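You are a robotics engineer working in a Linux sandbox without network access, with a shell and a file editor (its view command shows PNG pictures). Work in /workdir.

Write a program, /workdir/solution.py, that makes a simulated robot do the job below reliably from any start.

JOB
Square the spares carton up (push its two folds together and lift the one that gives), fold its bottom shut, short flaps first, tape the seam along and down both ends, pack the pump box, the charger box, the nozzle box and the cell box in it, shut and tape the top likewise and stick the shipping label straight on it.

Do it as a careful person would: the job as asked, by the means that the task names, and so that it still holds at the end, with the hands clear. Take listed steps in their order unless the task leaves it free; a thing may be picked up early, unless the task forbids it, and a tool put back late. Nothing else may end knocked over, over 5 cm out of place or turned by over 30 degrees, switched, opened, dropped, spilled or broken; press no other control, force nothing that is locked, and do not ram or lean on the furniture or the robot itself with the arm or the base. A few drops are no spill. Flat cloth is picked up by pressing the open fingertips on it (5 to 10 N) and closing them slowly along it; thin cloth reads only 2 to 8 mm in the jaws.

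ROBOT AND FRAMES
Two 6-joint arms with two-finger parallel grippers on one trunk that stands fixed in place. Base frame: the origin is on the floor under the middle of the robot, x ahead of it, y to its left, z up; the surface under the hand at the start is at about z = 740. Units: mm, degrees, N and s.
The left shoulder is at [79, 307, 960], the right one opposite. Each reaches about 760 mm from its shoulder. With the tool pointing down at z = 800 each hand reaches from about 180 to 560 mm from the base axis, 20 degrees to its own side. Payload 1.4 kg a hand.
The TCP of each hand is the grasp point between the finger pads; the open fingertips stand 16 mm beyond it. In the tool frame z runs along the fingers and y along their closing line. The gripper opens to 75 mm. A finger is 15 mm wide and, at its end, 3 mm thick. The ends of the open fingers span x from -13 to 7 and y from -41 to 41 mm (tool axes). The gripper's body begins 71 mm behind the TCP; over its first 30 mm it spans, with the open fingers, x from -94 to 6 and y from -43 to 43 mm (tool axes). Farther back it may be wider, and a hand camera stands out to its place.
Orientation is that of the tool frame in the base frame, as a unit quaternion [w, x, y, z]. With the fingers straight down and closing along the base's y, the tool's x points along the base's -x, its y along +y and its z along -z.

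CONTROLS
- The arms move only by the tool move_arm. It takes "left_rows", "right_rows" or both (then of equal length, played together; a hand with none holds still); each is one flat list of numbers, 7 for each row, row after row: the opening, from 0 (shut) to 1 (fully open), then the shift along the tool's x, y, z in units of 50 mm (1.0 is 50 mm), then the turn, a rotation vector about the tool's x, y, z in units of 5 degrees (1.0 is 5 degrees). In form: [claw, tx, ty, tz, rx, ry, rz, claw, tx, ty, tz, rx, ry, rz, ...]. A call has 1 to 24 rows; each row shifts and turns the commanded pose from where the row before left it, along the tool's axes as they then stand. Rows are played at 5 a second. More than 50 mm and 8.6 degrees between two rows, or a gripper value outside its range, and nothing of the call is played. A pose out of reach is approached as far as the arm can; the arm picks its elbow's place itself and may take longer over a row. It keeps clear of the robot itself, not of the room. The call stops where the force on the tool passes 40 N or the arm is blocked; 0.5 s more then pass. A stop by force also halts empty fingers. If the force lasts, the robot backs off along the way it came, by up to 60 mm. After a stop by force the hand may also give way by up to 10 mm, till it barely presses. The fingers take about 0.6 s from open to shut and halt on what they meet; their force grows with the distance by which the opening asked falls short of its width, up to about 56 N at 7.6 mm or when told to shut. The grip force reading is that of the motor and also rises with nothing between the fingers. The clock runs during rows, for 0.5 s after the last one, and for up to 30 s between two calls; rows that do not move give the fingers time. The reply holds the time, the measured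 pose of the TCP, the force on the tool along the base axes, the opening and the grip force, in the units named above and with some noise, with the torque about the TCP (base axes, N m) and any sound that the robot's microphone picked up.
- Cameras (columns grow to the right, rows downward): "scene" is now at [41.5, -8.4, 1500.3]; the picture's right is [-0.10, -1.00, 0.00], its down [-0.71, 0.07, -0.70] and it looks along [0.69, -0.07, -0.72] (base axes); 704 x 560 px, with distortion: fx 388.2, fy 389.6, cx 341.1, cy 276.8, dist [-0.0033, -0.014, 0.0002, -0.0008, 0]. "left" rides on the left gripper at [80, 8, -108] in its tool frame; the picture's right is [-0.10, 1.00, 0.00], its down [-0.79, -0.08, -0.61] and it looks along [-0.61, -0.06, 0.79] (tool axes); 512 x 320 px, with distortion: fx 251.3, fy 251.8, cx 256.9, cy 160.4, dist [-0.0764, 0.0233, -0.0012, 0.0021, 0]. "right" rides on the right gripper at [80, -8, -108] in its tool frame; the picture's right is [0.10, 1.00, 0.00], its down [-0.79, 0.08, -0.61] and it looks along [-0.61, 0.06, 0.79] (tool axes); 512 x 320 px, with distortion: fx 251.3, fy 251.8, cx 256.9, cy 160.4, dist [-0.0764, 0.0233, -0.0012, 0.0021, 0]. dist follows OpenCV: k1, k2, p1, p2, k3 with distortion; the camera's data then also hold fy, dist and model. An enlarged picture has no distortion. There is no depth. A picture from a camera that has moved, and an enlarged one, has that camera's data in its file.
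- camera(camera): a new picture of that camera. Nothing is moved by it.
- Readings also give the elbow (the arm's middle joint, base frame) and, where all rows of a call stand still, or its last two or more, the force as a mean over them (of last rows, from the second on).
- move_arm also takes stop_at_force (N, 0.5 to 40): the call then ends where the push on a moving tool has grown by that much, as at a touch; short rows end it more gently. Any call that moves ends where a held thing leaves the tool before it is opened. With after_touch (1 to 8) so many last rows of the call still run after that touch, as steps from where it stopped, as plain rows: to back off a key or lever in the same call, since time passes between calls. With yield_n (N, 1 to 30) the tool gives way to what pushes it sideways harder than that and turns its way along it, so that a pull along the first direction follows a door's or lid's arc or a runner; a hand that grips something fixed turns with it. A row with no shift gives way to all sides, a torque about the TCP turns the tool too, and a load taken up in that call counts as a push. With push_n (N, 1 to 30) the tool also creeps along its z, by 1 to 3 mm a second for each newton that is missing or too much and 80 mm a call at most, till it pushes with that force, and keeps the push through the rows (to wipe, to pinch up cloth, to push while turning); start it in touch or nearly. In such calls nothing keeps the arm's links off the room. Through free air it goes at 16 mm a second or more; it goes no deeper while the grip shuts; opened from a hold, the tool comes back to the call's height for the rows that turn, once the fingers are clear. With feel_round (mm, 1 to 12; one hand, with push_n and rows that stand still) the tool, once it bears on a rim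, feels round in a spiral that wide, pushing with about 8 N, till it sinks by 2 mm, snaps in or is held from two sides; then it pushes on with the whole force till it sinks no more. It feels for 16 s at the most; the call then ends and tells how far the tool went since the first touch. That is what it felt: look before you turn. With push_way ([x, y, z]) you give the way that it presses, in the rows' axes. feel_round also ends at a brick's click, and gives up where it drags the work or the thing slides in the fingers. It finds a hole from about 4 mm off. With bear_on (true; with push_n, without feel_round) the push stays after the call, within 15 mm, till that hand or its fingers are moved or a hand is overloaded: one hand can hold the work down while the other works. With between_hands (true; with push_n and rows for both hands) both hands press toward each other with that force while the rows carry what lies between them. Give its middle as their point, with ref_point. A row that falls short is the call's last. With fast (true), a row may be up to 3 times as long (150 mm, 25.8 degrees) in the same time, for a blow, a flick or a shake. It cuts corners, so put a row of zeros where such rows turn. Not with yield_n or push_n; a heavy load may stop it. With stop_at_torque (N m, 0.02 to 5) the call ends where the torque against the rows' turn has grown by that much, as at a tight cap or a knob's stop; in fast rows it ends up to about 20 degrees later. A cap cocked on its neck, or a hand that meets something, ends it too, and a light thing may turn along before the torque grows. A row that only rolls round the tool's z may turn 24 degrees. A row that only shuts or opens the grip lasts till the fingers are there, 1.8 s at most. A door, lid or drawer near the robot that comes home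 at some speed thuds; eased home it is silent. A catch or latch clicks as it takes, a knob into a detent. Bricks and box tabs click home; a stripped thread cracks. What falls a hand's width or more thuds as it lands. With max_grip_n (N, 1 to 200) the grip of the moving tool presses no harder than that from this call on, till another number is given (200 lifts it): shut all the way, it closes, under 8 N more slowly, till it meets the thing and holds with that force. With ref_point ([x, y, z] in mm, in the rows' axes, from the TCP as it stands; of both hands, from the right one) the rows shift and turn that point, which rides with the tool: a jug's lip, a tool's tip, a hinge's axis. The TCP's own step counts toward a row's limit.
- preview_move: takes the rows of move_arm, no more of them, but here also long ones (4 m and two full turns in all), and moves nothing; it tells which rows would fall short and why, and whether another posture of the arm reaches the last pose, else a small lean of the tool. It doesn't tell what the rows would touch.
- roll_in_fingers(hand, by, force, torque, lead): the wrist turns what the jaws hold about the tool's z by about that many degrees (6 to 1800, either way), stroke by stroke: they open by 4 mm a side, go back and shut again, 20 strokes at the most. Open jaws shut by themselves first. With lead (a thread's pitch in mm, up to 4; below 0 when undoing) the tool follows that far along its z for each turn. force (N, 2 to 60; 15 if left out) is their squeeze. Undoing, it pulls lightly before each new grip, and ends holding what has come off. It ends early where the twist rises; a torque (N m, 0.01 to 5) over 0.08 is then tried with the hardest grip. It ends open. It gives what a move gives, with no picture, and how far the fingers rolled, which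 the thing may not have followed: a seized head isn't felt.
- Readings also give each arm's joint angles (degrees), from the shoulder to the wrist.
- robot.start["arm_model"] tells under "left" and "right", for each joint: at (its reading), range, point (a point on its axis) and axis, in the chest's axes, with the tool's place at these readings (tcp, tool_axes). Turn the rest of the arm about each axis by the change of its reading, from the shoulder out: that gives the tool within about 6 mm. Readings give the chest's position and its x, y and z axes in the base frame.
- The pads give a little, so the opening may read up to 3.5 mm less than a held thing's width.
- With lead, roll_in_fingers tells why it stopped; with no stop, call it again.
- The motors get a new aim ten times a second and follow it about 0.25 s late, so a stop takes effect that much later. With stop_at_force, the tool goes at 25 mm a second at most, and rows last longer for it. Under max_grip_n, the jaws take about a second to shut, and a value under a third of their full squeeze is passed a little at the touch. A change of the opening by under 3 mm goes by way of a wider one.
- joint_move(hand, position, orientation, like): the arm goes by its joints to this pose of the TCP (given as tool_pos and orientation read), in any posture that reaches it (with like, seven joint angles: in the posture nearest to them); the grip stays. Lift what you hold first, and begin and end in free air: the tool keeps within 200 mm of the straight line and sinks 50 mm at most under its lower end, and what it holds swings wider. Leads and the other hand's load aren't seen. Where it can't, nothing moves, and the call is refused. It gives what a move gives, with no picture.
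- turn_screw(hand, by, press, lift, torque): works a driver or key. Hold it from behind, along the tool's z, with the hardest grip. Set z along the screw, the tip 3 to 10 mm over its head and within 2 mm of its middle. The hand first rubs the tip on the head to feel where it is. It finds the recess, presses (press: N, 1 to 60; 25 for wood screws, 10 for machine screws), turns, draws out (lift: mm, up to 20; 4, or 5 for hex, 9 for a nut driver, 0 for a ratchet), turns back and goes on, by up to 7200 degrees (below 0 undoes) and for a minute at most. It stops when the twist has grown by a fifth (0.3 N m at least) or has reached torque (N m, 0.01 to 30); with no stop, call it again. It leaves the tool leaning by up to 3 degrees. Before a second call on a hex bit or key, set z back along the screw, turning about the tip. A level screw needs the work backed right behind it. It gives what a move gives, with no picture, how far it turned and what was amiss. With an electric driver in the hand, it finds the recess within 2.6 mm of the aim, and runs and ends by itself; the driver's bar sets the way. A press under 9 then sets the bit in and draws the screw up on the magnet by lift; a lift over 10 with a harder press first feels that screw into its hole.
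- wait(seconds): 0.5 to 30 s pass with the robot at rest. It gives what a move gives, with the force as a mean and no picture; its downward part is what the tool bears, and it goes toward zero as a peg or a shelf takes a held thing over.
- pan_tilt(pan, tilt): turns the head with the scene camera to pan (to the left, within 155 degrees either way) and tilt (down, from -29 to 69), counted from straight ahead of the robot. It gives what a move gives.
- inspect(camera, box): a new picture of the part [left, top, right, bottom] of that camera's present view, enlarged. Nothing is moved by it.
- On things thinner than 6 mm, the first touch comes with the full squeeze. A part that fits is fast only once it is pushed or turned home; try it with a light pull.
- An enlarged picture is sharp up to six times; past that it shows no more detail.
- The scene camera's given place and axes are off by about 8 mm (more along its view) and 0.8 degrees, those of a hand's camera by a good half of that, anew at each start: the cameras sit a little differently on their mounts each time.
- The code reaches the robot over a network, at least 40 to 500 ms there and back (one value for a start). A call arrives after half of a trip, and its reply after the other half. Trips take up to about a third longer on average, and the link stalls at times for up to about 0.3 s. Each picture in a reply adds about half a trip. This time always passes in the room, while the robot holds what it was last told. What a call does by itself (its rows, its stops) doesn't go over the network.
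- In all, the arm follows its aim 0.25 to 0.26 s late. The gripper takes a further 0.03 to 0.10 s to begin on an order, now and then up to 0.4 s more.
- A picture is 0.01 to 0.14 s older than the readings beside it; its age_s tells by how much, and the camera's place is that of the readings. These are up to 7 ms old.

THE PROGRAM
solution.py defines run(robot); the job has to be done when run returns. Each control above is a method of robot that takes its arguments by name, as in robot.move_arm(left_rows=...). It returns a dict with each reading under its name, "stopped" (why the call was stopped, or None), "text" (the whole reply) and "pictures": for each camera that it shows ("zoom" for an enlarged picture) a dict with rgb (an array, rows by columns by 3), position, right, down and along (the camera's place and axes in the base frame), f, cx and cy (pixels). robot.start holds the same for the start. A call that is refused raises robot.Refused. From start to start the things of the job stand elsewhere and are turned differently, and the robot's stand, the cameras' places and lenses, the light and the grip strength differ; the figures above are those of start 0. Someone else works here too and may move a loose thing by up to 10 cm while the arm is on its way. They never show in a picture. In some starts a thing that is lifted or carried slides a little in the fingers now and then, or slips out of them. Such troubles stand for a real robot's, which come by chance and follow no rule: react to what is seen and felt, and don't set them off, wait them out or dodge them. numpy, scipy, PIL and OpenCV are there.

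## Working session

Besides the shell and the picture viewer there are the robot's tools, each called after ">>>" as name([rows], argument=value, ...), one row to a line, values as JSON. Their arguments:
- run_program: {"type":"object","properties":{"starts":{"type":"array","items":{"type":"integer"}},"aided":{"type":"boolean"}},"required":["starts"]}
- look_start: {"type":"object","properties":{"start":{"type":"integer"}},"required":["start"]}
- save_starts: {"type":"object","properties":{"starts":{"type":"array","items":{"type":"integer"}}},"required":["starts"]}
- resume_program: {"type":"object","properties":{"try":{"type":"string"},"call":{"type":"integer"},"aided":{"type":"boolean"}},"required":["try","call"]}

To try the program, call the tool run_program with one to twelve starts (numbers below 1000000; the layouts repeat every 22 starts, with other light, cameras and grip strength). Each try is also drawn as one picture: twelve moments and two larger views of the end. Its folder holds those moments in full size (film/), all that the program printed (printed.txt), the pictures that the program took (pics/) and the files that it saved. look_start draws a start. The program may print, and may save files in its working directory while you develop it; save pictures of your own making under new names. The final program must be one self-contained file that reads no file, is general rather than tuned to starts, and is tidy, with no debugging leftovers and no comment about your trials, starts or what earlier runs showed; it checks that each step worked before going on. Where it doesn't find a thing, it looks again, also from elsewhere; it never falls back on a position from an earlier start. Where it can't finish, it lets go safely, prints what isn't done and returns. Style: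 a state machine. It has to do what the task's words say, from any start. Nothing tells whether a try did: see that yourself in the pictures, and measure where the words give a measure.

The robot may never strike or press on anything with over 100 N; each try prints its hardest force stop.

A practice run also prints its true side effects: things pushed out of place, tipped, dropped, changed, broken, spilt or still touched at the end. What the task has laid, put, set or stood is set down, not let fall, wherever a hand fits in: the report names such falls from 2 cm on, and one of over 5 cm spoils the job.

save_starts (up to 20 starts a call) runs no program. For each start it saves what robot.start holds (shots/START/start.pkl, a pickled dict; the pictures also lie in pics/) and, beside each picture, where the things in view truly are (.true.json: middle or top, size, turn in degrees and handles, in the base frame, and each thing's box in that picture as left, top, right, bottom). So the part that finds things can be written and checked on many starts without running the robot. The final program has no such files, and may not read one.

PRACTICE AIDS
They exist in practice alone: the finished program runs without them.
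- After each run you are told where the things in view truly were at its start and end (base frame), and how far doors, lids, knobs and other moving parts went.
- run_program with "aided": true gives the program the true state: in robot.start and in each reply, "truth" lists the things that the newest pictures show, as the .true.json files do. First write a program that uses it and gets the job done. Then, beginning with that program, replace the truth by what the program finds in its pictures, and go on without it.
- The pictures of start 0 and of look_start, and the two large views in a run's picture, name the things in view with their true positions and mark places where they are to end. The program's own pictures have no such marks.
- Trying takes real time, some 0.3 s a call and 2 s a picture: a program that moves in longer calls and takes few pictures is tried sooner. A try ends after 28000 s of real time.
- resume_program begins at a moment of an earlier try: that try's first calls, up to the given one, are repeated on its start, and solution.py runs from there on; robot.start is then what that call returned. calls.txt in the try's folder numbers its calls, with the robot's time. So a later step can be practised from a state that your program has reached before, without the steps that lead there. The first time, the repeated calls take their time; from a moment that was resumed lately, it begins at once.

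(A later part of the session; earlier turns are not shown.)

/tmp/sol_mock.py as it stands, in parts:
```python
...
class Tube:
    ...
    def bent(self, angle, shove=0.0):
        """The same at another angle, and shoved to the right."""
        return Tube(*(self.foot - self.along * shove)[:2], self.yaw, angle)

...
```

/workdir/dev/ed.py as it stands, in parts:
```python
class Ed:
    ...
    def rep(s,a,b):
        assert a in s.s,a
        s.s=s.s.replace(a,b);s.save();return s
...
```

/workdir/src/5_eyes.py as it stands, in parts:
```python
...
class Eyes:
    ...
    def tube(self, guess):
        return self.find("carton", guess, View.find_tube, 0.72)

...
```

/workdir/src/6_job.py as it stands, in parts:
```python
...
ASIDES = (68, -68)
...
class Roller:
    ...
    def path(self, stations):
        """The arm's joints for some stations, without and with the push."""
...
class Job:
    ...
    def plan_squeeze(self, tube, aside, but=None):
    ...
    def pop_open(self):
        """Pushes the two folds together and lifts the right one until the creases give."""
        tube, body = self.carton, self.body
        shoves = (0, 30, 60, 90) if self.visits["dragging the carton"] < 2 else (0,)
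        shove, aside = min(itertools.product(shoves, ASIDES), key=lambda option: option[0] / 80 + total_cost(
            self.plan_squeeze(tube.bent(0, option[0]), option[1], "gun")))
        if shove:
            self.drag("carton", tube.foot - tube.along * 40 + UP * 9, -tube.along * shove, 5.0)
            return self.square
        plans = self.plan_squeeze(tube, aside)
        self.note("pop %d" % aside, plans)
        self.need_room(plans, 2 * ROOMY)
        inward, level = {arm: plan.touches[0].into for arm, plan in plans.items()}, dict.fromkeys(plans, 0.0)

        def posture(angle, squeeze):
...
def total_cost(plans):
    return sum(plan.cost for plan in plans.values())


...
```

```bash
cd /workdir; sed -n 565,960p src/6_job.py
```

```text
    def plan_carry(self, start, end, rolls, ends):
        """Holds the carton by its end walls and moves it from start to end, rolling it about its length.

        start and end are (middle, yaw); ends tells how far it reaches below and above its middle at roll 0.
        The left hand's open fingertips turn it; the right hand's shut ones are the pivot.
        """
        count = 2 + int(max(abs(rolls[1] - rolls[0]) / 15, abs(end[1] - start[1]) / 12))
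        poses = [(start[0], start[1], rolls[0])]
        for share in np.linspace(0, 1, count):
            roll = rolls[0] + (rolls[1] - rolls[0]) * share
            c, s = cos_sin(roll)
            middle = start[0] + (end[0] - start[0]) * share
            middle[2] = TABLE_Z + max(ends[0] * c, -ends[1] * c) + (HALF_WIDTH + CARD / 2) * abs(s) + 20
            poses.append((middle, start[1] + (end[1] - start[1]) * share, roll))
        poses.append((end[0] - UP * 3, end[1], rolls[1]))
        spins = [across + off for across in (90, 270) for off in range(-45, 46, 15)]
        spin, tilt = np.array(list(itertools.product(spins, range(-40, 41, 8)))).T
        room, touches, choices = self.room(), {self.left: [], self.right: []}, []
        for middle, yaw, roll in poses:
            axes = yawed(yaw) @ turn(LEFT, roll)
            hull = Block(middle + axes[:, 2] * (ends[1] - ends[0]) / 2, axes,
                         vec(HALF_WIDTH, HALF_LENGTH, sum(ends) / 2) + CARD / 2)
            for arm, opening in ((self.left, 72.0), (self.right, 0.0)):
                into = -axes[:, 1] * arm.side
                touches[arm].append(Touch(middle - into * hull.half[1], into, into * 6.5 + UP * 0.6, room + [hull],
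                                          opening, how=GRIPPING))
            choices.append(axes @ turn(LEFT, spin) @ turn(UP, tilt) @ tool_axes(-LEFT, UP))
        return self.pair("carry", touches[self.left], touches[self.right], choices, swivel=(8, 24))

    def carry(self, plans, result):
        self.engage(plans)
        for k in range(len(plans[self.left].free)):
            self.play(plans, "carry", [k], pace=10.0)
            if not 215 < self.body.span() < 285:
                raise Trouble("the carton is not between the hands")
        self.carton = result
        self.body.move({arm: plan.free[-1] for arm, plan in plans.items()}, pace=8.0)
        self.let_go({arm: result.along * arm.side for arm in plans})
        self.park()

    def stand(self):
        """Rolls the lying carton's near end up."""
        tube = self.look_at("carton")
        if not tube.shut:
            self.done("square the carton up")
            self.spot = self.work_spot()
        result = Carton(*self.spot, CARRY_YAW, not tube.shut)
        self.carry(self.plan_carry((tube.middle(), tube.yaw), (result.centre, result.yaw), (-90, 0),
                                    (HALF_HEIGHT + FLAP * result.stilts, HALF_HEIGHT + FLAP)), result)
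        return self.pack if tube.shut else self.fold_short

    def lay_down(self):
        """Rolls the taped bottom away from the robot, which is half of turning the carton over."""
        carton = self.look_at("carton")
        if abs(carton.yaw - CARRY_YAW) > 8:
            self.swivel_carton(CARRY_YAW)
            return self.lay_down
        result = Tube(*self.spot, CARRY_YAW, 90, shut=True)
        self.carry(self.plan_carry((carton.centre, carton.yaw), (result.middle(), result.yaw), (0, 90),
                                    (HALF_HEIGHT + FLAP, HALF_HEIGHT)), result)
        return self.square

    def fold_pair(self, sides, up, moment, angles):
        """Folds two facing flaps inward together, so that their pushes cancel."""
        carton, room = self.carton, self.room()
        sides = dict(zip(self.body.arms, sides))

        def plan(aside):
            touches = {arm: [] for arm in sides}
            for share in np.linspace(0, 1, 7):
                bent = carton.folded(**{side: carton.flaps[side] + (angles - carton.flaps[side]) * share
                                        for side in sides.values()})
                for arm, side in sides.items():
                    point, into = bent.on_flap(side, up, aside)
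                    force = into * moment / up * 1000 * min(1, 0.15 + share * 3)
                    touches[arm].append(Touch(point, into, force, room + bent.blocks()))
            return self.pair("fold", touches[self.left], touches[self.right]), aside

        plans, _ = roomiest(plan, zip((0, 30, -30)))
        self.engage(plans)
        done = self.press_along(plans)
        if done == 6:
            self.body.wait(5)
        self.body.move({arm: plan.free[done // 2:done + 1][::-1] for arm, plan in plans.items()}, pace=10.0)
        self.carton = carton.folded(**{side: max(carton.flaps[side], angles * done / 10) for side in sides.values()})
        self.let_go({arm: -plan.touches[done // 2].into for arm, plan in plans.items()})
        self.park()
        return done == 6

    def press_along(self, plans):
        """Plays touches, pushing harder where a fingertip lags; tells the last touch that was tried."""
        extra = dict.fromkeys(plans, 0.0)
        for k in range(1, len(plans[self.left].free)):
            for _ in range(4):
                aims = {}
                for arm, plan in plans.items():
                    touch = plan.touches[k]
                    give = arm.give(plan.free[k], touch.point, touch.force + touch.into * extra[arm])
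                    aims[arm] = plan.free[k] + give * min(1, (WRIST_GIVE + 1.5) / abs(give[3]))
                self.body.move(aims, pace=8.0)
                self.trace("fold", k, *extra.values())
                lags = {arm: (arm.tip(plan.free[k]) - arm.tip()) @ plan.touches[k].into for arm, plan in plans.items()}
                extra = {arm: np.clip(extra[arm] + lag / 5, -3, 6) for arm, lag in lags.items()}
                if max(lags.values()) < 6:
                    break
            if max(lags.values()) > 15:
                break
        return k

    def fold_short(self):
        carton = self.look_at("carton", SHORT_FLAPS)
        if min(carton.flaps[side] for side in SHORT_FLAPS) < 45:
            self.fold_pair(SHORT_FLAPS, 60, 0.22, 110)
            return self.fold_short
        return self.crease_short

    def crease_short(self):
        """Pinches a short flap against its wall, far past shut, so that it springs back to shut."""
        carton = self.look_at("carton", SHORT_FLAPS)
        springy = [(arm, side) for arm, side in zip(self.body.arms, SHORT_FLAPS) if carton.flaps[side] < 82]
        if not springy:
            return self.fold_long
        arm, side = springy[0]
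        middle, out, half = carton.hinge(side)
        choices = []
        for lean, forward, sign in itertools.product((15, 20, 25, 30), range(-60, 61, 10), (1, -1)):
            c, s = cos_sin(lean)
            closing = -out * c + UP * s
            choices.append(tool_axes(turn(closing, forward) @ (-out * s - UP * c), closing * sign))
        first = min(carton.flaps[side], 85)
        stages = [(first, 58, 75), ((first + 107) / 2, 58, 70), (107, 55, 62), (125, 51, 50), (137, 47, 40),
                  (152, 42, 24)]
        best = None
        for aside, sign in itertools.product((0, 25, 45), (1, -1)):
            touches = []
            for angle, up, opening in stages:
                bent = carton.folded(**{side: angle})
                blocks = self.room() + [block for block, name in zip(bent.blocks(), list(SIDES) * 2) if name != side]
                touches.append(Touch(bent.on_flap(side, up, aside)[0], -UP, -UP * 3, blocks, opening, sign, ANYHOW))
            plan = arm.plan(touches, np.array(choices[sign < 0::2]), swivel=0)
            if best is None or plan.cost + aside / 200 < best[0]:
                best = plan.cost + aside / 200, plan
        plan = best[1]
        self.what = "crease"
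        self.engage({arm: plan})
        self.play({arm: plan}, "crease", pace=6.0)
        self.body.wait(6)
        for k in (3, 1):
            arm.opening = plan.touches[k].opening
            self.body.move({arm: plan.free[k]}, pace=8.0)
        self.carton = carton.folded(**{side: 90})
        self.body.move({arm: arm.shifted(arm.told, -arm.pose(plan.free[0])[1][:, 2] * 50)})
        self.park(arm)
        return self.crease_short

    def fold_long(self):
        """Turns the carton to where both hands have room for taping, and folds the long flaps."""
        carton = self.look_at("carton", LONG_FLAPS)
        if self.plan_taping(carton)[0] > 2:
            yaws = np.arange(22, 44, 2.5)
            costs = [min(self.plan_taping(carton.moved(*self.swivel_goal(), yaw))[0], 50) for yaw in yaws]
            best = yaws[1 + np.convolve(costs, (1, 2, 1), "valid").argmin()]
            if abs(best - carton.yaw) > 3:
                self.swivel_carton(best)
                return self.fold_long
        if min(carton.flaps[side] for side in LONG_FLAPS) < 38:
            if self.fold_pair(LONG_FLAPS, 64, 0.52, 84):
                return self.fold_long
            print("a long flap catches on a short one")
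            self.look_at("carton", LONG_FLAPS)
            self.swivel_carton(CARRY_YAW)
            self.carton = self.carton.folded(**dict.fromkeys(SHORT_FLAPS, 66))
            return self.crease_short
        self.done("fold the bottom shut" if carton.stilts else "fold the top shut")
        return self.fetch_gun

    def swivel_goal(self):
        """As near its spot as the carton gets by being pushed lengthwise."""
        centre, along = self.carton.centre[:2], self.carton.along[:2]
        return centre + along * np.clip((self.spot - centre) @ along, -50, 50)

    def swivel_carton(self, yaw):
        """Turns the carton on the table by pushing its end walls near opposite corners."""
        carton, room, touches = self.carton, self.room(), {self.left: [], self.right: []}
        shift, yaw = self.swivel_goal() - carton.centre[:2], yaw + math.copysign(3, yaw - carton.yaw)
        for share in np.linspace(0, 1, 4):
            moved = carton.moved(*(carton.centre[:2] + shift * share), carton.yaw + (yaw - carton.yaw) * share)
            for arm in touches:
                into = -moved.along * arm.side
                point = moved.centre - into * (HALF_LENGTH + CARD / 2) + UP * 22
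                point -= moved.across * arm.side * math.copysign(52, yaw - carton.yaw)
                touches[arm].append(Touch(point, into, into * 0.3, room + moved.blocks()))
        plans = self.pair("swivel", touches[self.left], touches[self.right])
        self.engage(plans)
        self.play(plans, "swivel")
        self.carton = moved
        self.let_go({arm: moved.along * arm.side for arm in plans})
        self.park()

    # ---- taking things up and putting them down

    def grip_cost(self, arm, name, thing, grip):
        """How tight it is to take or lay a thing there (or at each of many places) with that grip."""
        q = arm.joints(*grip.tool_pose(thing.centre, thing.axes))
        both = np.array([q, arm.shifted(q, UP * 50)])
        return arm.cost(both, both, self.room(name) + self.carton.blocks(), opening=grip.width + 26).max(0)

    def take(self, arm, name, grip):
        thing = self.lying[name]
        q = arm.joints(*grip.tool_pose(thing.centre, thing.axes))
        arm.opening = arm.width = grip.width + 26
        self.approach(arm, arm.shifted(q, UP * 50))
        self.body.trim(arm, q)
        self.close_on(arm, Held(name, grip, thing))
        del self.lying[name]
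        if name == "gun":
            self.gun_home = self.gun_home or thing
        self.rest[arm] = arm.shifted(q, UP * 25)
        self.body.move({arm: arm.bearing(self.rest[arm])}, pace=8.0)

    def close_on(self, arm, held):
        opening = arm.opening
        self.body.grip(arm, 0.0, 200 if held.name == "gun" else 35)
        self.trace("grip", held.name, arm.width)
        if not -4.5 < arm.width - held.grip.width < 3:
            self.body.grip(arm, opening)
            self.lost.update({held.name} & set(self.lying))
            raise Trouble(f"the {held.name} is not between the fingers")
        self.held[arm], arm.load = held, held.grip.load

    def forget(self, arm):
        self.rest[arm], arm.load = PARKED, NO_LOAD
        return self.held.pop(arm)

    def release(self, arm, play):
        self.body.grip(arm, self.forget(arm).grip.width + play)

    def lay(self, arm, place, check=True):
        """Sets what a hand holds down on the table."""
        name, grip, _ = self.held[arm]
        q = arm.joints(*grip.tool_pose(place.centre, place.axes))
        (self.approach if check else self.travel)(arm, arm.shifted(q, UP * 25))
        self.trace("load", name)
        self.body.move({arm: [arm.bearing(q), arm.shifted(q, -UP * 3)]}, pace=5.0)
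        self.release(arm, 26)
        self.lying[name] = place
        self.body.move({arm: arm.shifted(q, UP * 50)})

    # ---- packing

    def pack(self):
        """Puts the next box into the carton; the left hand brings it nearer first if need be."""
        name = next((name for name in BOX_SIZES if name not in self.packed), None)
        if name is None:
            self.done("pack the boxes")
            return self.fold_short
        self.look_at("carton")
        box, grips = self.look_at(name), self.packing_grips(name)
        grip = min(grips, key=lambda grip: self.grip_cost(self.right, name, box, grip))
        if self.grip_cost(self.right, name, box, grip) > 2:
            self.bring_nearer(name, grips)
            return self.pack
        self.take(self.right, name, grip)
        way = self.way_in(grip, self.lane(name))
        self.approach(self.right, way[0])
        self.set_in(name, way, self.go_in(way))
        return {"pump": self.centre_pump, "charger": self.make_room}.get(name, self.pack)

    def bring_nearer(self, name, grips):
        """Lays a box where the right hand can take it, or else takes away the one that lies there."""
        if self.ferry(name, lambda places: np.min([self.grip_cost(self.right, name, places, grip) for grip in grips], 0)):
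            return
        others = [other for other in self.lying if other not in (name, "gun") and self.may_move(other)]
        if not others:
            raise Trouble(f"no way to bring the {name} box nearer")
        nearest = min(others, key=lambda other: np.linalg.norm(self.lying[other].centre - self.right.base))
        raise InTheWay(nearest, vec(*self.right.base[:2], TABLE_Z, 520)[None])

    def packing_grips(self, name):
        return [box_grip(BOX_SIZES[name] / 2, 0, side, 14 if name in ("nozzle", "cell") else 20) for side in (1, -1)]

    def lane(self, name):
        across, height = LANES[name]
        x, y, _ = self.carton.centre + self.carton.across * across
        return box_block(name, x, y, self.carton.yaw + 90, TABLE_Z + 2 * CARD + height)

    def leaning(self, place):
        """A box's place in the carton, tipped on its near edge as the leaning hand holds it there."""
        across = (place.centre - self.carton.centre) @ self.carton.across
        lean = math.degrees(math.atan2(across - WRIST_LANE, HAND[0]))
        return Block(place.centre + UP * place.half[1] * abs(cos_sin(lean)[1]),
                     turn(self.carton.along, -lean) @ place.axes, place.half)

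    def way_in(self, grip, place):
        """The roomiest way down between the flaps to a box's place, which may be reached either way round."""
        arm, carton, place, options = self.right, self.carton, self.leaning(place), []
        blocks = self.room() + carton.blocks()
        outward = np.cross(place.centre - arm.base, UP)
        highest = carton.top[2] + FLAP + 45 - place.centre[2]
        heights = np.append(np.linspace(highest, 48, 6), (28, 10, 0))
        inward = -carton.across * ((place.centre - carton.centre) @ carton.across)
        centres = place.centre + heights[:, None] * UP + np.interp(heights, (48, 80), (0, 0.5))[:, None] * inward
        for end_for_end, lean in itertools.product((0, 180), (0, 12, 24)):
            axes = turn(outward, np.interp(heights, (highest / 2, highest), (0, lean))) @ place.axes
            way = arm.joints(*grip.tool_pose(centres, axes @ yawed(end_for_end)))
            cost = arm.cost(way[:-1], way[:-1], blocks, opening=grip.width).max()
            options.append((cost + lean / 100 + abs(way[-1, 5]) / 100, way))
        cost, way = min(options, key=lambda option: option[0])
        self.note("in", {arm: Plan(way, way, (), cost)})
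        if cost > ROOMY:
            raise Trouble("no way into the carton")
        return way

    def go_in(self, way):
        """Goes down to where the hand is still clear of the packed boxes; tells how it has to be aimed off there."""
        self.body.move({self.right: self.right.bearing(way[:-4])}, pace=12.0, settle=0)
        return self.body.trim(self.right, way[-4])

    def go_down(self, way, offset):
        """Goes the rest of the way in, and makes sure that nothing held the hand up."""
        arm = self.right
        self.body.move({arm: arm.bearing(arm.shifted(way[-3:-1], offset))}, pace=6.0)
        miss = arm.pose(way[-2])[0] - arm.pose()[0]
        self.trace("down", str(offset), str(miss))
        if miss[2] > -6:
            self.body.move({arm: arm.shifted(arm.told, miss.clip(-4, 4) * (1, 1, 0))}, pace=6.0, settle=1)
            self.body.move({arm: arm.shifted(arm.told, UP * (min(miss[2], 3) - 12))}, pace=5.0)
        self.trace("down", str(arm.pose()[0] - arm.pose(way[-1])[0]))
        if arm.pose()[0][2] > arm.pose(way[-1])[0][2] + 7:
            self.come_out(way)
            raise Trouble("something is in the way inside the carton")

    def come_out(self, way):
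        arm = self.right
        self.body.move({arm: arm.shifted(arm.told, UP * 28)}, pace=7.0, settle=0)
        self.body.move({arm: arm.bearing(way[-4::-1])}, pace=12.0, settle=0)

    def set_in(self, name, way, offset):
        self.go_down(way, offset)
        self.trace("set", name)
        self.release(self.right, 10 if name == "nozzle" else 16)
        self.packed[name] = self.lane(name)
        self.come_out(way)
        self.park(self.right)

    def centre_pump(self):
        """The pump box, the longest, must lie midway, out of the sweep of both short flaps."""
        arm, carton = self.right, self.look_at("carton")
        grip = self.packing_grips("pump")[0]
        pump, goal = self.eyes.packed_box("pump", self.packed["pump"], carton), self.lane("pump")
        if pump is None:
            raise Trouble("the pump box is not to be seen in the carton")
        self.packed["pump"] = pump
        across, along, _ = (pump.centre - goal.centre) @ carton.axes
        twist = wrap(heading(pump.axes[:, 0]) - heading(goal.axes[:, 0]), 180)
        self.trace("pump", across, along, twist)
        patience = 0.5 * self.visits["centre_pump"]
        if abs(along) < 2 + patience and abs(twist) < 4 + patience and abs(across) < 7 + patience:
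            return self.make_room
        way = self.way_in(grip, pump._replace(centre=pump.centre - carton.along * along / 2))
        arm.opening = arm.width = grip.width + 24
        self.travel(arm, way[0])
        offset = self.go_in(way)
        self.go_down(way, offset)
        self.close_on(arm, Held("pump", grip, pump))
        place, axes = arm.pose()
        shift = (goal.centre - pump.centre) * (1, 1, 0)
        way[-4:] = arm.joints(place + shift + vec(48, 28, 10, 0)[:, None] * UP, yawed(-twist) @ axes)
        self.body.move({arm: arm.bearing(arm.shifted(arm.read, offset + UP * 20))}, pace=6.0, settle=0)
        self.set_in("pump", way, self.body.trim(arm, way[-3]))
        return self.centre_pump

    def make_room(self):
        """The fingers go down beside the box packed last and open, which pushes it to the nearer wall."""
        arm, carton = self.right, self.look_at("carton")
        name = list(self.packed)[-1]
        lane, width = LANES[name][0], BOX_SIZES[name][1]
        outward = carton.across * np.sign(lane)
        beside = self.lane(name)._replace(centre=self.lane(name).centre - outward * (width / 2 + 13))
        way = self.way_in(self.packing_grips(name)[0], beside)
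        arm.opening = arm.width = 0.0
        self.travel(arm, way[0])
        self.go_down(way, self.go_in(way))
        place, axes = arm.pose(arm.told)
        stroke = HALF_WIDTH - 45 - width - (beside.centre - carton.centre) @ outward
        for share in np.linspace(0, 1, 9)[1:]:
            arm.opening = 66 * share
            swing = turn(np.cross(outward, UP), math.degrees(stroke * share / HAND[0]))
            self.body.move({arm: arm.joints(place + outward * stroke * share, swing @ axes)}, settle=1)
        arm.opening = 40.0
        self.body.move({arm: arm.told})
        self.trace("set", name)
        self.come_out(way)
        self.park(arm)
        return self.pack
```

```bash
cd /workdir; sed -n 960,1270p src/6_job.py; cat src/4_body.py
```

```text
    def make_way(self, name, balls):
        """Lays a thing where it is clear of some balls and of the carton."""
        self.visits["moving the " + name] += 1
        if name == "gun":
            self.move_gun(self.gun_rest(balls))
            return

        standing = Carton(*(self.work_spot(name) if self.spot is None else self.spot), CARRY_YAW, True)

        def crowding(places):
            gaps = np.minimum(gaps_to_balls(box_balls(places), balls), gaps_to_blocks(box_balls(places), self.carton.blocks()))
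            left_of_it = places.centre[:, 1] - standing.centre[1] - HALF_LENGTH
            return 2 * np.exp(-gaps.min(-1).clip(-40) / 40) + np.exp((70 - left_of_it).clip(max=80) / 30)

        self.ferry(name, crowding)

    def free_room(self, name, places):
        """How far a box would lie from other things and from the table's edges, at each of some places."""
        balls, (near, far) = box_balls(places), self.table
        inside = np.minimum(balls[..., :2] - near, far + (40, 0) - balls[..., :2]).min(-1) - balls[..., 3]
        return np.minimum(gaps_to_blocks(balls, self.room(name)[1:] + self.carton.blocks()), inside).min(-1)

    def ferry(self, name, wish):
        """The left hand lays a box elsewhere on the table; wish tells the cost of places. False if there is none."""
        arm, (near, far) = self.left, self.table
        if arm in self.held:
            box, taking = self.held[arm].origin, [(0.0, self.held[arm].grip)]
        else:
            box = self.lying[name]
            taking = sorted(((self.grip_cost(arm, name, box, grip) + abs(grip.axes[0, 2]) / 3, grip)
                             for grip in leaning_grips(box)), key=lambda option: option[0])
        if taking[0][0] > 2.5 and self.visits["dragging the " + name] < 3:
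            self.drag_box(name)
            return True
        x, y, yaw = np.array(list(itertools.product(np.arange(near[0] + 35, far[0] + 20, 20),
                                                    np.arange(far[1] - 35, far[1] - 480, -20), range(0, 360, 30)))).T
        places = Block(np.column_stack([x, y, 0 * x + box.centre[2]]), yawed(yaw), box.half)
        gaps = self.free_room(name, places)
        places, gaps = some_of(places, gaps >= min(8, gaps.max())), gaps[gaps >= min(8, gaps.max())]
        costs = np.exp((5 - gaps) / 12) + wish(places)
        places, costs = some_of(places, np.argsort(costs)[:800]), np.sort(costs)[:800]
        costs = np.array([cost + costs + self.grip_cost(arm, name, places, grip) for cost, grip in taking[:5]])
        which, where = np.unravel_index(costs.argmin(), costs.shape)
        grip, place = taking[which][1], some_of(places, where)
        self.note("ferry", {arm: Plan([arm.joints(*grip.tool_pose(b.centre, b.axes)) for b in (box, place)], 0, (), costs.min())})
        if costs.min() > ROOMY:
            return False
        if arm not in self.held:
            self.take(arm, name, grip)
        self.lay(arm, place)
        self.park(arm)
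        return True

    def drag_box(self, name):
        """Draws a box that can't be gripped where it lies to where it can; pressed behind its middle, it won't tip."""
        box = self.lying[name]
        shifts = np.vstack([CIRCLE * far for far in (30, 55, 80, 105, 130)])
        gaps = np.min([self.free_room(name, box._replace(centre=box.centre + shifts * share))
                       for share in (0.25, 0.5, 0.75, 1)], 0)
        goals = box._replace(centre=box.centre + shifts)
        costs = np.min([self.grip_cost(self.left, name, goals, grip) for grip in leaning_grips(box)], 0)
        shift = shifts[np.argmin(costs + np.exp(np.minimum(-gaps / 6, 3)) + np.linalg.norm(shifts, axis=1) / 200)]
        behind = box.axes[:, 1] * (unit(shift) @ box.axes[:, 1]) * box.half[1] / 2
        self.drag(name, box.centre + UP * box.half[2] - behind, shift, 3.5)

    def drag(self, name, point, shift, force):
        """Presses a fingertip on a point of a thing and draws it over the table."""
        self.visits["dragging the " + name] += 1
        blocks = self.room(name) + self.carton.blocks()
        touches = [Touch(point + shift * share, -UP, (unit(shift) * 0.55 * (share > 0) - UP) * force, blocks, how=GRIPPING)
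                   for share in np.linspace(0, 1, 4)]
        plans, arm = roomiest(lambda arm: ({arm: arm.plan(touches)}, arm), zip(self.body.arms))
        self.what = "drag"
        self.engage(plans, but=name)
        self.lost.add(name)
        self.play(plans, "drag")
        self.let_go({arm: UP})
        self.park(arm)

    # ---- the tape gun

    def gun_cost(self, gun, grip):
        return self.grip_cost(self.right, "gun", gun, grip)

    def gun_rest(self, avoid=None):
        """A place near its own, clear of some balls, where the hand can take the gun either way round."""
        home, room, options = self.gun_home or self.lying["gun"], self.room("gun")[1:] + self.carton.blocks(), []
        if avoid is None:
            avoid = vec(*self.carton.middle()[:2], TABLE_Z, 200)[None]
        roll = home.centre + home.axes @ ROLL
        for dx, dy, yaw in itertools.product(range(-120, 21, 20), range(-20, 81, 25), range(30, 101, 10)):
            gun = Gun(*(roll + vec(dx, dy, 0) - yawed(yaw) @ ROLL)[:2], yaw)
            balls = placed(GUN_BALLS, gun.centre, gun.axes)
            gap = min(gaps_to_blocks(balls, room).min(), gaps_to_balls(balls, avoid).min())
            cost = self.gun_cost(gun, TAPING_GRIP) + math.exp(min(10, (15 - gap) / 15))
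            options.append((cost + abs(yaw - home.yaw) / 400 - dx / 1000, gun))
        return min(options, key=lambda option: option[0])[1]

    def move_gun(self, goal):
        """Lifts the gun a little and lays it elsewhere."""
        if self.right not in self.held:
            gun = self.lying["gun"]
            self.take(self.right, "gun", min(CARRYING_GRIPS, key=lambda grip: self.gun_cost(gun, grip)
                                             + self.gun_cost(goal, grip)))
        self.lay(self.right, goal)
        self.park()

    def fetch_gun(self):
        """Takes the gun with the hand's camera toward the roll; it is turned first if the wrist can't do that."""
        if self.right in self.held:
            return self.tape
        if self.gun_cost(self.look_at("gun"), TAPING_GRIP) < 1.5:
            self.take(self.right, "gun", TAPING_GRIP)
            return self.tape
        self.move_gun(self.gun_rest())
        return self.fetch_gun

    def tape(self):
        """The left hand holds the flaps shut while the roller goes up one end, along the seam and down the other."""
        left, right, body = self.left, self.right, self.body
        if right not in self.held:
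            return self.fetch_gun
        self.park(left)
        carton = self.look_at("carton", LONG_FLAPS)
        _, steps = self.plan_taping(carton)
        self.travel(right, Roller(body, carton).path(IN_SIGHT)[0][0])
        grip = self.eyes.grip_on_gun(right)
        self.trace("gun", grip)
        self.what = "hold"
        self.engage({left: steps["hold"]})
        self.play({left: steps["hold"]}, "hold")
        carton = self.carton = self.eyes.carton(carton.folded(far=90, near=90))
        if left.tip()[2] > carton.top[2] + 14:
            raise Trouble("the long flaps are not held shut")
        roller = Roller(body, carton, grip)
        self.travel(right, roller.path(AT_THE_START)[0][0])
        roller.go(AT_THE_START * 2)
        if not roller.go(UP_THE_END):
            raise Trouble("the tape has not taken hold")
        roller.go(ON_TO_THE_TOP)
        left.opening = FULL_OPENING
        self.let_go({left: UP})
        self.engage({left: steps["anchor"]})
        self.play({left: steps["anchor"]}, "anchor")
        roller.go(ALONG_THE_TOP)
        roller.go(OVER_THE_END + DOWN_THE_END + CUTTING + OFF_THE_END)
        self.let_go({left: UP})
        return self.put_gun_down

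    def put_gun_down(self):
        self.park(self.left)
        if self.right in self.held:
            self.move_gun(self.gun_rest())
        return self.check_tape

    def check_tape(self):
        """A seam that is not taped from end to end and down the end in sight gets another strip."""
        carton = self.look_at("carton", LONG_FLAPS)
        if not self.eyes.taped(carton):
            print("the seam is not taped all along")
            return self.fold_long
        self.carton = carton.folded(**dict.fromkeys(SIDES, 90))
        self.done("tape the bottom" if carton.stilts else "tape the top")
        return self.lay_down if carton.stilts else self.put_gun_back

    def put_gun_back(self):
        gun, home = self.look_at("gun"), self.gun_home
        if np.linalg.norm(gun.centre - home.centre) < 25 and abs(wrap(gun.yaw - home.yaw)) < 12:
            return self.fetch_label
        self.move_gun(home)
        return self.put_gun_back

    def plan_taping(self, carton):
        """The cost of taping a carton that stands so, and the left hand's plans for it."""
        shut = carton.folded(**dict.fromkeys(SIDES, 90))
        room, held, self.right.load = self.room("gun"), self.right.load, TAPING_GRIP.load
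        cost, swept = 0.0, {}
        for name, stations in (("hold", IN_SIGHT + AT_THE_START + UP_THE_END + ON_TO_THE_TOP),
                               ("anchor", ALONG_THE_TOP + OVER_THE_END + DOWN_THE_END + CUTTING)):
            free, pressing = Roller(self.body, carton).path(stations)
            cost += self.right.cost(free, pressing, room, opening=22).max()
            swept[name] = np.vstack([thinned(self.right.balls(free, 22)[0]),
                                     thinned(self.right.balls(free, 22, False)[0]) + vec(0, 0, 0, SELF_GUARD)])
        self.right.load = held
        blocks = room + shut.blocks()
        hold = [Touch(carton.top + carton.along * 75 + UP * up, -UP, -(UP + carton.along / 6) * force, blocks, opening)
                for up, force, opening in ((60, 0, 75), (30, 7, 72), (0, 16, 62))]
        leans = itertools.product(range(-56, 57, 7), (-1, 1))
        choices = np.array([tool_axes(turn(carton.across, lean) @ -UP, carton.across * sign) for lean, sign in leans])
        steps = {"hold": self.left.plan(hold, choices, [swept["hold"]] * 3, swivel=0)}
        for along, across in ((72, 54), (80, 66)):
            point = carton.top + carton.along * along + carton.across * across
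            anchor = [Touch(point, -UP, carton.along * 2 - UP * 17, blocks)]
            plan = self.left.plan(anchor, None, [swept["anchor"]])
            if "anchor" not in steps or plan.cost + 0.3 < steps["anchor"].cost:
                steps["anchor"] = plan
        return cost + total_cost(steps), steps

    # ---- the label

    def fetch_label(self):
        """Pinches the end of the label that stands out from the feeder, and draws the label off."""
        arm, room = self.left, self.room() + self.carton.blocks()
        label = self.label = self.eyes.label(self.label)
        inward = label.axes[:, 0]
        tip = label.centre - inward * (LABEL_SIZE[0] / 2 - PINCH)
        options = []
        for pitch, slant, side in itertools.product((6, 12, 18, 24), (0, -10, -20), (1, -1)):
            axes = turn(label.axes[:, 1], pitch) @ tool_axes(yawed(slant) @ inward, UP * side)
            back, up = vec(45, 25, 0, 10, 40, 100, 100), vec(0, 0, 0, 3, 12, 30, 100)
            way = arm.joints(tip - axes @ FINGERTIP - back[:, None] * inward + up[:, None] * UP, axes)
            cost = arm.cost(way, way, room, opening=24).max()
            options.append((cost + abs(pitch - 12) / 50 + abs(slant) / 50, slant, way))
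        cost, self.label_slant, way = min(options, key=lambda option: option[0])
        self.note("label", {arm: Plan(way, way, (), cost)})
        if cost > ROOMY:
            raise Trouble("the label is out of reach")
        arm.opening = arm.width = 24.0
        self.travel(arm, way[0])
        self.body.trim(arm, way[1])
        self.body.trim(arm, way[2])
        self.body.grip(arm, 0.0, 20)
        self.body.move({arm: way[3:6]}, pace=5.0)
        self.body.move({arm: way[6]})
        self.rest[arm] = arm.told
        if self.eyes.still_there(label):
            self.rest[arm] = PARKED
            raise Trouble("the label has stayed on the feeder")
        return self.stick_label

    def stick_label(self):
        """Lays the label on from its free end; the right hand holds that down while the left one draws off."""
        left, right, body = self.left, self.right, self.body
        carton = self.look_at("carton")
        forward, free, blocks = -carton.along, LABEL_SIZE[0] - PINCH, self.room() + carton.blocks()
        heights = vec(95, 70, 62, 54, 45, 35, 25, 16, 10)
        slack = np.minimum(24, free - np.sqrt(free ** 2 - heights ** 2))
        axes = turn(np.cross(UP, forward), 24) @ tool_axes(yawed(self.label_slant) @ forward,
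                                                           UP * np.sign(left.pose()[1][2, 1]))

        def plan(aside):
            tip = carton.top + carton.across * aside - forward * (LABEL_SIZE[0] / 2 - PINCH)
            way = left.joints(tip + heights[:, None] * UP + slack[:, None] * forward - axes @ FINGERTIP, axes)
            hold = [Touch(tip + forward * 70, -UP, -UP * 7, blocks)]
            return {left: Plan(way, way, (), left.cost(way[:-2], way[:-2], blocks).max()),
                    right: right.plan(hold, None, [thinned(left.balls(way[-1])[0])])}, way

        plans, way = roomiest(plan, zip((LABEL_ASIDE, -LABEL_ASIDE)))
        self.note("stick", plans)
        del plans[left]
        left.load = Load(string_of_balls(FINGERTIP, FINGERTIP + vec(0, -np.sign(axes[2, 1]) * 35, 70), 3, 30), 0, 0 * UP)
        self.travel(left, way[0])
        left.load = NO_LOAD
        body.move({left: left.shifted(way[1:], body.trim(left, way[0]))}, pace=4.0)
        self.engage(plans)
        self.play(plans, "label")
        self.rest[left] = PARKED
        body.grip(left, 8.0)
        body.move({left: left.shifted(left.told, -forward * 45)}, pace=4.0)
        self.let_go({left: UP, right: UP})
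        self.park()
        return self.press_label

    def press_label(self):
        """Dabs the label down from end to end with the open fingertips."""
        arm, carton = self.right, self.look_at("carton")
        label = self.eyes.stuck_label(carton)
        blocks = self.room() + carton.blocks()
        touches = [Touch(label.centre + label.axes[:, 0] * along, -UP, -UP * 8, blocks, 40.0)
                   for along in np.linspace(-49, 49, 8)]
        leans = itertools.product(range(-30, 31, 10), (-1, 1))
        choices = np.array([tool_axes(turn(carton.across, lean) @ -UP, carton.across * sign) for lean, sign in leans])
        plan = arm.plan(touches, choices, swivel=10)
        self.what = "dab"
        self.engage({arm: plan})
        for free, pressing in zip(plan.free, plan.pressing):
            above = arm.shifted(free, UP * 9)
            self.body.move({arm: [above, pressing]}, pace=8.0, settle=3)
            self.trace("dab")
            self.body.move({arm: above}, pace=10.0, settle=1)
        self.let_go({arm: UP})
        self.park()
        return self.check_label

    def check_label(self):
        carton = self.look_at("carton")
        skew = wrap(heading(self.eyes.stuck_label(carton).axes[:, 0]) - heading(carton.along), 180)
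        print("The job is done." if abs(skew) < 5 else f"Not done: the label is {abs(skew):.0f} degrees askew.")

    def trace(self, *words):
        pass


def total_cost(plans):
    return sum(plan.cost for plan in plans.values())


def roomiest(plan, variants):
    """Plans variants until one is roomy, else takes the best; plan gives the hands' plans first."""
    tried = []
    for variant in variants:
        tried.append(plan(*variant))
        if total_cost(tried[-1][0]) < 1:
            break
    return min(tried, key=lambda result: total_cost(result[0]))
# ---------------------------------------------------------------------------------------------- moving

class Body:
    """Sends joint paths to the robot and keeps its readings."""

    def __init__(self, robot):
        self.robot = robot
        self.left, self.right = self.arms = Arm("left"), Arm("right")
        self.sounds = ""
        self.take(robot.start)
        for arm in self.arms:
            arm.told = arm.read

    def other(self, arm):
        return self.right if arm is self.left else self.left

    def span(self):
        """How far the two hands' fingertips are apart."""
        return np.linalg.norm(self.left.tip() - self.right.tip())

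    def take(self, reply):
        for arm in self.arms:
            if arm.name + "_joint angles" in reply:
                arm.read = np.delete(np.array(reply[arm.name + "_joint angles"], float), 2)
                arm.width = reply[arm.name + "_grip_width"]
        self.sounds += str(reply.get("heard") or "")
        return reply

    def wait(self, seconds):
        self.take(self.robot.wait(seconds=seconds))

    def reset(self, arm):
        """Tells the arm to stand where it is, so that the commanded pose is known again."""
        q = np.clip(arm.read, JOINT_LOW + 1, JOINT_HIGH - 1)
        place, axes = Arm(arm.name).pose(q)
        x, y, z, w = Rotation.from_matrix(axes).as_quat().tolist()
        try:
            self.take(self.robot.joint_move(hand=arm.name, position=place.tolist(), orientation=[w, x, y, z],
                                            like=np.insert(q, 2, 0).tolist()))
        except self.robot.Refused:
            return
        arm.told = q

    @staticmethod
    def rows(arm, joints, opening):
        """move_arm's rows that take the arm's commanded pose through these joint angles."""
        places, axes = Arm(arm.name).pose(np.vstack([arm.told, joints]))
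        shifts = np.einsum("ni,nij->nj", np.diff(places, axis=0), axes[:-1]) / 50
        swings = rotation_vector(np.swapaxes(axes[:-1], 1, 2) @ axes[1:]) / 5
        return np.column_stack([np.full(len(shifts), opening / FULL_OPENING), shifts, swings])

    @staticmethod
    def spread(starts, paths, pace):
        """Cuts paths of equally many legs into rows of about pace mm."""
        rows = {arm: [] for arm in paths}
        for k in range(len(next(iter(paths.values())))):
            legs = {arm: (path[k - 1] if k else starts[arm], path[k]) for arm, path in paths.items()}
            count = 1
            for arm, (a, b) in legs.items():
                places, axes = arm.pose(np.linspace(a, b, 9))
                shift = np.linalg.norm(np.diff(places, axis=0), axis=1).max()
                swing = np.linalg.norm(rotation_vector(np.swapaxes(axes[:-1], 1, 2) @ axes[1:]), axis=1).max()
                count = max(count, math.ceil(8 * max(shift / pace, swing / min(8.0, pace / 3))))
            for arm, (a, b) in legs.items():
                rows[arm].extend(np.linspace(a, b, count + 1)[1:])
        return {arm: np.array(joints) for arm, joints in rows.items()}

    def move(self, paths, pace=15.0, settle=2, jolts=1, **options):
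        """Plays joint paths, one for each arm named, together; then stands still for settle rows.

        It goes on after as many stops by force as jolts says.
        """
        paths = {arm: np.clip(np.reshape(path, (-1, 6)), JOINT_LOW + 0.3, JOINT_HIGH - 0.3)
                 for arm, path in paths.items()}
        left_over = self.spread({arm: arm.told for arm in paths}, paths, pace)
        left_over = {arm: np.vstack([joints] + [joints[-1]] * settle) for arm, joints in left_over.items()}
        while len(next(iter(left_over.values()))):
            rows = {arm.name + "_rows": self.rows(arm, joints[:24], arm.opening).ravel().tolist()
                    for arm, joints in left_over.items()}
            reply = self.take(self.robot.move_arm(**rows, **options))
            for arm, joints in left_over.items():
                arm.told = arm.read if reply["stopped"] else joints[:24][-1]
            if any(arm.width < arm.load.width - 6 for arm in self.arms):
                raise Trouble("what a hand held has slipped from it")
            if reply["stopped"]:
                jolts -= "left the tool" not in reply["stopped"]
                if jolts < 0:
                    raise Trouble(reply["stopped"])
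                row = int(reply["stopped"].split("row")[1].split()[0].strip(":,"))
                rest = {arm: joints[min(row, len(joints) - 1):] for arm, joints in left_over.items()}
                left_over = self.spread({arm: arm.told for arm in paths}, rest, pace + 1)
            elif "out of reach" in reply["text"]:
                for arm in paths:
                    self.reset(arm)
                jolts -= 1
                if jolts < 0 or max(map(float, re.findall(r"short by ([\d.]+) mm", reply["text"])), default=0) > 12:
                    raise Trouble("a pose was out of reach")
                rest = {arm: joints[min(23, len(joints) - 1):] for arm, joints in left_over.items()}
                left_over = self.spread({arm: arm.told for arm in paths}, rest, pace + 1)
            else:
                left_over = {arm: joints[24:] for arm, joints in left_over.items()}

    def grip(self, arm, opening, force=200):
        """Opens or shuts one hand where it stands."""
        arm.opening = opening
        self.move({arm: arm.told}, settle=6 if force < 200 else 4, max_grip_n=force)

    def trim(self, arm, q, rounds=2):
        """Goes to q in free air and takes out the sag of the joints; tells how far off it had to aim."""
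        self.move({arm: arm.bearing(q)})
        for _ in range(rounds):
            miss = arm.pose(q)[0] - arm.pose()[0]
            if np.linalg.norm(miss) < 1.5:
                break
            self.move({arm: arm.shifted(arm.told, miss.clip(-12, 12))})
        return arm.pose(arm.told)[0] - arm.pose(arm.bearing(q))[0]
```

```bash
cd /workdir; export OMP_NUM_THREADS=1 OPENBLAS_NUM_THREADS=1; cat dev/ed.py; python3 - <<'E'
import sys;sys.path.insert(0,'dev')
from ed import Ed
e=Ed('src/6_job.py')
e.rep('''        shove, aside = min(itertools.product(shoves, ASIDES), key=lambda option: option[0] / 80 + total_cost(
            self.plan_squeeze(tube.bent(0, option[0]), option[1], "gun")))
''','''        shove, aside = min(itertools.product(shoves, ASIDES), key=lambda option: option[0] / 80 + min(
            total_cost(self.plan_squeeze(tube.bent(0, option[0]), option[1], but)) + bother
            for but, bother in ((None, 0), ("gun", 2))))
''')
E
python3 dev/build.py at=085_start1:pop_open:0 VERBOSE=pop UNTIL=overbend; grep -n "pop\|square\|!!" runs/085_start1/log.txt | head -20
```

```text
class Ed:
    def __init__(s,p): s.p='/workdir/'+p;s.s=open(s.p).read()
    def rep(s,a,b):
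        assert a in s.s,a
        s.s=s.s.replace(a,b);s.save();return s
    def cut(s,a,b,new):
        i=s.s.index(a);j=s.s.index(b,i);s.s=s.s[:i]+new+s.s[j:];s.save();return s
    def save(s): open(s.p,'w').write(s.s)
resume 085_start1 call 184 335.1 335.1
14:== square 335
16:== pop_open 335
17:  plan pop l 0.44 (-40,46)-(-40,46) r 2.12 (86,55)-(86,55)
19:    pop 0 3.0 l tip[345.3  42.7 743.4] F[ 2.  -4.2 -3.5] lag 13/3/2 r tip[ 426.8 -360.4  744.1] F[-0.6  2.6  0. ] lag 14/3/2 [366.0, -72.0, 742.0] y-78 t0 
20:    pop 0 6.0 l tip[344.4  43.  742.5] F[ 2.5 -6.9 -4.9] lag 23/5/3 r tip[ 426.5 -359.   744.4] F[-1.3  5.3  0.1] lag 29/7/4 [365.0, -72.0, 742.0] y-78 t0 
21:    pop 0 9.0 l tip[342.2  42.1 741. ] F[ 2.5 -8.9 -5.2] lag 33/7/4 r tip[ 425.9 -357.4  744. ] F[-1.9  7.8  0.5] lag 44/10/6 [365.0, -71.0, 742.0] y-78 t0 
22:    pop 0 12.0 l tip[341.4  41.7 740.9] F[  3.2 -11.8  -7. ] lag 43/9/5 r tip[ 425.4 -356.4  744.3] F[-2.3 10.6  0.3] lag 58/14/8 [365.0, -71.0, 742.0] y-78 t0 
23:    pop 30 11.9 l tip[342.8  42.2 741.3] F[  3.3 -11.7  -7.2] lag 41/9/5 r tip[ 430.2 -347.   821. ] F[-3.4 11.6 -0.3] lag 64/15/9 [366.0, -69.0, 764.0] y-77 t11 
24:    pop 36 11.9 l tip[342.4  42.2 741. ] F[  2.9 -10.5  -6.3] lag 38/8/5 r tip[ 430.3 -343.4  835.7] F[-3.1 11.6 -1.2] lag 63/15/9 [366.0, -68.0, 769.0] y-77 t13 
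25:    pop 42 12.5 l tip[342.8  43.1 740.7] F[ 2.8 -9.6 -5.9] lag 35/7/4 r tip[ 431.9 -338.8  850. ] F[-3.1 11.9 -2.3] lag 63/15/9 [366.0, -67.0, 773.0] y-76 t15 
26:    pop 48 12.9 l tip[343.4  44.3 740.7] F[ 2.8 -9.2 -5.9] lag 32/7/4 r tip[ 434.7 -333.5  862.4] F[-3.2 12.2 -3. ] lag 65/15/9 [367.0, -65.0, 777.0] y-76 t17 
27:    pop 54 13.2 l tip[344.7  47.1 740.6] F[ 2.8 -9.2 -6.6] lag 30/6/4 r tip[ 437.4 -326.5  873. ] F[-3.6 12.3 -3.1] lag 67/16/9 [368.0, -61.0, 780.0] y-75 t19 
28:    pop 60 l tip[347.2  49.4 741.2] F[ 2.2 -5.8 -4.7] lag 17/4/2 r tip[ 438.  -321.4  883.2] F[-2.9 10.4 -2.5] lag 57/13/9 [368.0, -59.0, 783.0] y-75 t20 
29:== square 413
33:== pop_open 413
34:  plan pop l 0.42 (-41,46)-(-41,46) r 2.20 (82,50)-(82,50)
36:    pop 0 3.0 l tip[343.9  46.1 741.1] F[ 1.  -2.8 -0.8] lag 14/3/2 r tip[ 426.  -357.4  745. ] F[-0.5  2.7 -0.2] lag 14/3/2 [365.0, -69.0, 742.0] y-78 t0 
37:    pop 0 6.0 l tip[342.8  46.1 740.5] F[ 1.5 -5.4 -2.3] lag 24/5/3 r tip[ 425.9 -356.3  745.5] F[-1.3  5.4 -0.2] lag 29/7/4 [364.0, -68.0, 742.0] y-78 t0 
38:    pop 0 9.0 l tip[342.6  45.9 740.5] F[ 2.1 -8.4 -4.2] lag 34/7/4 r tip[ 425.3 -355.7  745.3] F[-1.8  8.1 -0.1] lag 44/10/6 [364.0, -68.0, 742.0] y-78 t0 
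39:    pop 0 12.0 l tip[342.2  44.9 740.9] F[  2.6 -11.1  -5.8] lag 43/9/5 r tip[ 424.6 -354.4  745.4] F[-2.4 10.9  0. ] lag 58/14/8 [364.0, -68.0, 742.0] y-78 t0 
```

>>> resume_program(try="085_start1", call=184, aided=true)

```text
start 1: the program ran to its end; ended at 468 s after 55 calls; force stops 0; side effects: none; picture: runs/087_start1/film.png
truly, at the start (base frame, mm): spares carton middle [366.0, -72.0, 742.0], turned -78.0 degrees; pump box middle [389.0, 134.0, 757.0], turned 94.0 degrees; spares carton inside top [322.0, -82.0, 828.0], turned -78.0 degrees; charger box middle [487.0, 114.0, 757.0], turned -169.0 degrees; nozzle box middle [482.0, 202.0, 754.0], turned 139.0 degrees; cell box middle [303.0, 222.0, 751.0], turned 156.0 degrees; shipping label middle [683.0, 115.0, 815.0], turned -83.0 degrees; spares carton left wall middle [358.0, -38.0, 749.0], turned to 2.0 degrees (shut 90.0, open 0.0); spares carton left bottom flap middle [271.0, -57.0, 749.0], turned to 0.0 degrees (shut 90.0, open 0.0); spares carton front bottom flap middle [274.0, -92.0, 742.0], turned to 0.0 degrees (shut 90.0, open 0.0); spares carton left top flap middle [446.0, -19.0, 749.0], turned to 0.0 degrees (shut 90.0, open 0.0); spares carton front top flap middle [458.0, -53.0, 742.0], turned to 0.0 degrees (shut 90.0, open 0.0); spares carton back wall middle [402.0, -238.0, 752.0], turned to 178.0 degrees (shut 90.0, open 0.0); spares carton back bottom flap middle [310.0, -258.0, 752.0], turned to 0.0 degrees (shut 90.0, open 0.0); spares carton back top flap middle [494.0, -219.0, 752.0], turned to 0.0 degrees (shut 90.0, open 0.0); folded teal t-shirt middle [307.0, 446.0, 769.0], turned -89.0 degrees
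truly, at the end (base frame, mm): spares carton middle [379.0, -103.0, 742.0], turned -76.0 degrees; pump box middle [389.0, 134.0, 757.0], turned 94.0 degrees; charger box middle [487.0, 114.0, 757.0], turned -169.0 degrees; nozzle box middle [482.0, 202.0, 754.0], turned 139.0 degrees; cell box middle [303.0, 222.0, 751.0], turned 156.0 degrees; shipping label middle [683.0, 115.0, 815.0], turned -83.0 degrees; folded teal t-shirt middle [307.0, 446.0, 769.0], turned -89.0 degrees; folded teal t-shirt middle [315.0, 437.0, 749.0], turned -91.0 degrees; spares carton right bottom flap middle [331.0, -286.0, 815.0], turned to 1.2 degrees (shut 90.0, open 0.0)
truly, parts that move: spares carton left wall turns from 90 (shut) to 0 (open) degrees: 2 at the start, 2 to 114.3 on the way, 57.4 at the end; spares carton left bottom flap turns from 90 (shut) to 0 (open) degrees: 0 at the start, 0 to 2.6 on the way, 0.9 at the end; spares carton front bottom flap turns from 90 (shut) to 0 (open) degrees: 0 at the start, -0.3 to 0 on the way, 0 at the end; spares carton left top flap turns from 90 (shut) to 0 (open) degrees: 0 at the start, 0 to 0 on the way, 0 at the end; spares carton front top flap turns from 90 (shut) to 0 (open) degrees: 0 at the start, 0 to 0.2 on the way, 0.2 at the end; spares carton back wall turns from 90 (shut) to 0 (open) degrees: 178 at the start, 65.7 to 178 on the way, 122.6 at the end; spares carton back bottom flap turns from 90 (shut) to 0 (open) degrees: 0 at the start, -0.4 to 0 on the way, -0.3 at the end; spares carton back top flap turns from 90 (shut) to 0 (open) degrees: 0 at the start, 0 to 0 on the way, 0 at the end
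```

```bash
cd /workdir; cat runs/087_start1/log.txt | cut -c1-230
```

```text
resume 335.1 337.9 pop_open
== pop_open 337
  plan pop -68 l 2.44 (-93,55)-(-93,55) r 2.04 (111,63)-(111,63)
    pop 0 9 404.6 l tip[281.4  28.9 741. ] F[ 1.6 -7.9 -3.5] lag 29/6/6 r tip[ 356.5 -368.6  746.6] F[-1.4  7.3  0.1] lag 39/9/6 [366.0, -70.0, 742.0] y-78 t0 
    pop 30 16.0 403.1 l tip[281.6  29.1 740.7] F[ 1.8 -9.4 -4.5] lag 35/8/7 r tip[ 359.6 -357.5  824.1] F[-1.9 10.6 -0.7] lag 52/12/9 [367.0, -66.0, 765.0] y-77 t11 
    pop 0 9 404.1 l tip[281.8  29.3 740.6] F[ 1.5 -8.  -3.4] lag 30/6/6 r tip[ 354.8 -368.1  747.2] F[-0.9  7.7 -0.1] lag 38/9/7 [366.0, -70.0, 743.0] y-78 t0 
    pop 30 21.0 390.1 l tip[281.8  28.9 740.7] F[ 1.9 -9.6 -4.4] lag 34/8/7 r tip[ 350.6 -345.3  827.2] F[-0.8  8.3  0.1] lag 38/10/8 [366.0, -70.0, 742.0] y-78 t0 lw=31.7
    pop 36 11.0 382.8 l tip[281.5  29.1 740.4] F[ 1.8 -9.3 -4.3] lag 34/8/7 r tip[ 348.8 -332.8  845.6] F[-1.2  7.6 -1.6] lag 31/8/6 [366.0, -71.0, 742.0] y-78 t0 lw=39.6
    pop 42 10.0 371.4 l tip[281.6  28.7 740.7] F[ 1.6 -8.2 -3.7] lag 30/7/6 r tip[ 345.  -317.1  860.3] F[-0.6  5.3 -1.2] lag 20/5/5 [366.0, -71.0, 742.0] y-78 t0 lw=47.9
    pop 48 9.0 358.9 l tip[286.2  25.8 740.2] F[ 0.8 -5.1 -1.1] lag 22/5/4 r tip[ 343.  -303.4  871.4] F[-0.2  3.1 -0.2] lag 13/3/3 [370.0, -76.0, 742.0] y-78 t0 lbf=2.6 lw=55.8
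    pop 60 3 358.1 l tip[283.6  28.7 740.5] F[-0.  -1.7  0.6] lag 8/2/2 r tip[ 345.3 -291.5  888.5] F[-0.   1.3  0.4] lag 7/2/1 [369.0, -73.0, 747.0] y-77 t3 lw=57.1
    pop 20 0 409.5 l tip[278.4  30.8 740.1] F[0.1 0.3 0.6] lag 1/0/0 r tip[ 360.3 -365.4  802.8] F[-0.2  0.  -0.1] lag 2/0/0 [368.0, -70.0, 742.0] y-77 t0 lw=17.8
== square 399
cha(4 -5 0) noz(5 -4 -1) cel(4 -3 -0)
pum(3 -4 -1)   see tube [371.8 -72.4] yaw 12.5 ang 17.3 err [ 4 -2  0 -1]
== raise_walls 399
  plan raise l 0.69 (-67,58)-(-58,29) r 0.03 (102,87)-(-77,66)
== square 466
  see tube [ 381.2 -106.8] yaw 13.1 ang 59.5 err [ 2 -4 -1  2]
```

```bash
cd /workdir; cp -r src dev/src_bak6; python3 dev/build.py VERBOSE=pop RECOVER=6 LOOKS=True
```

```text
(no output)
```

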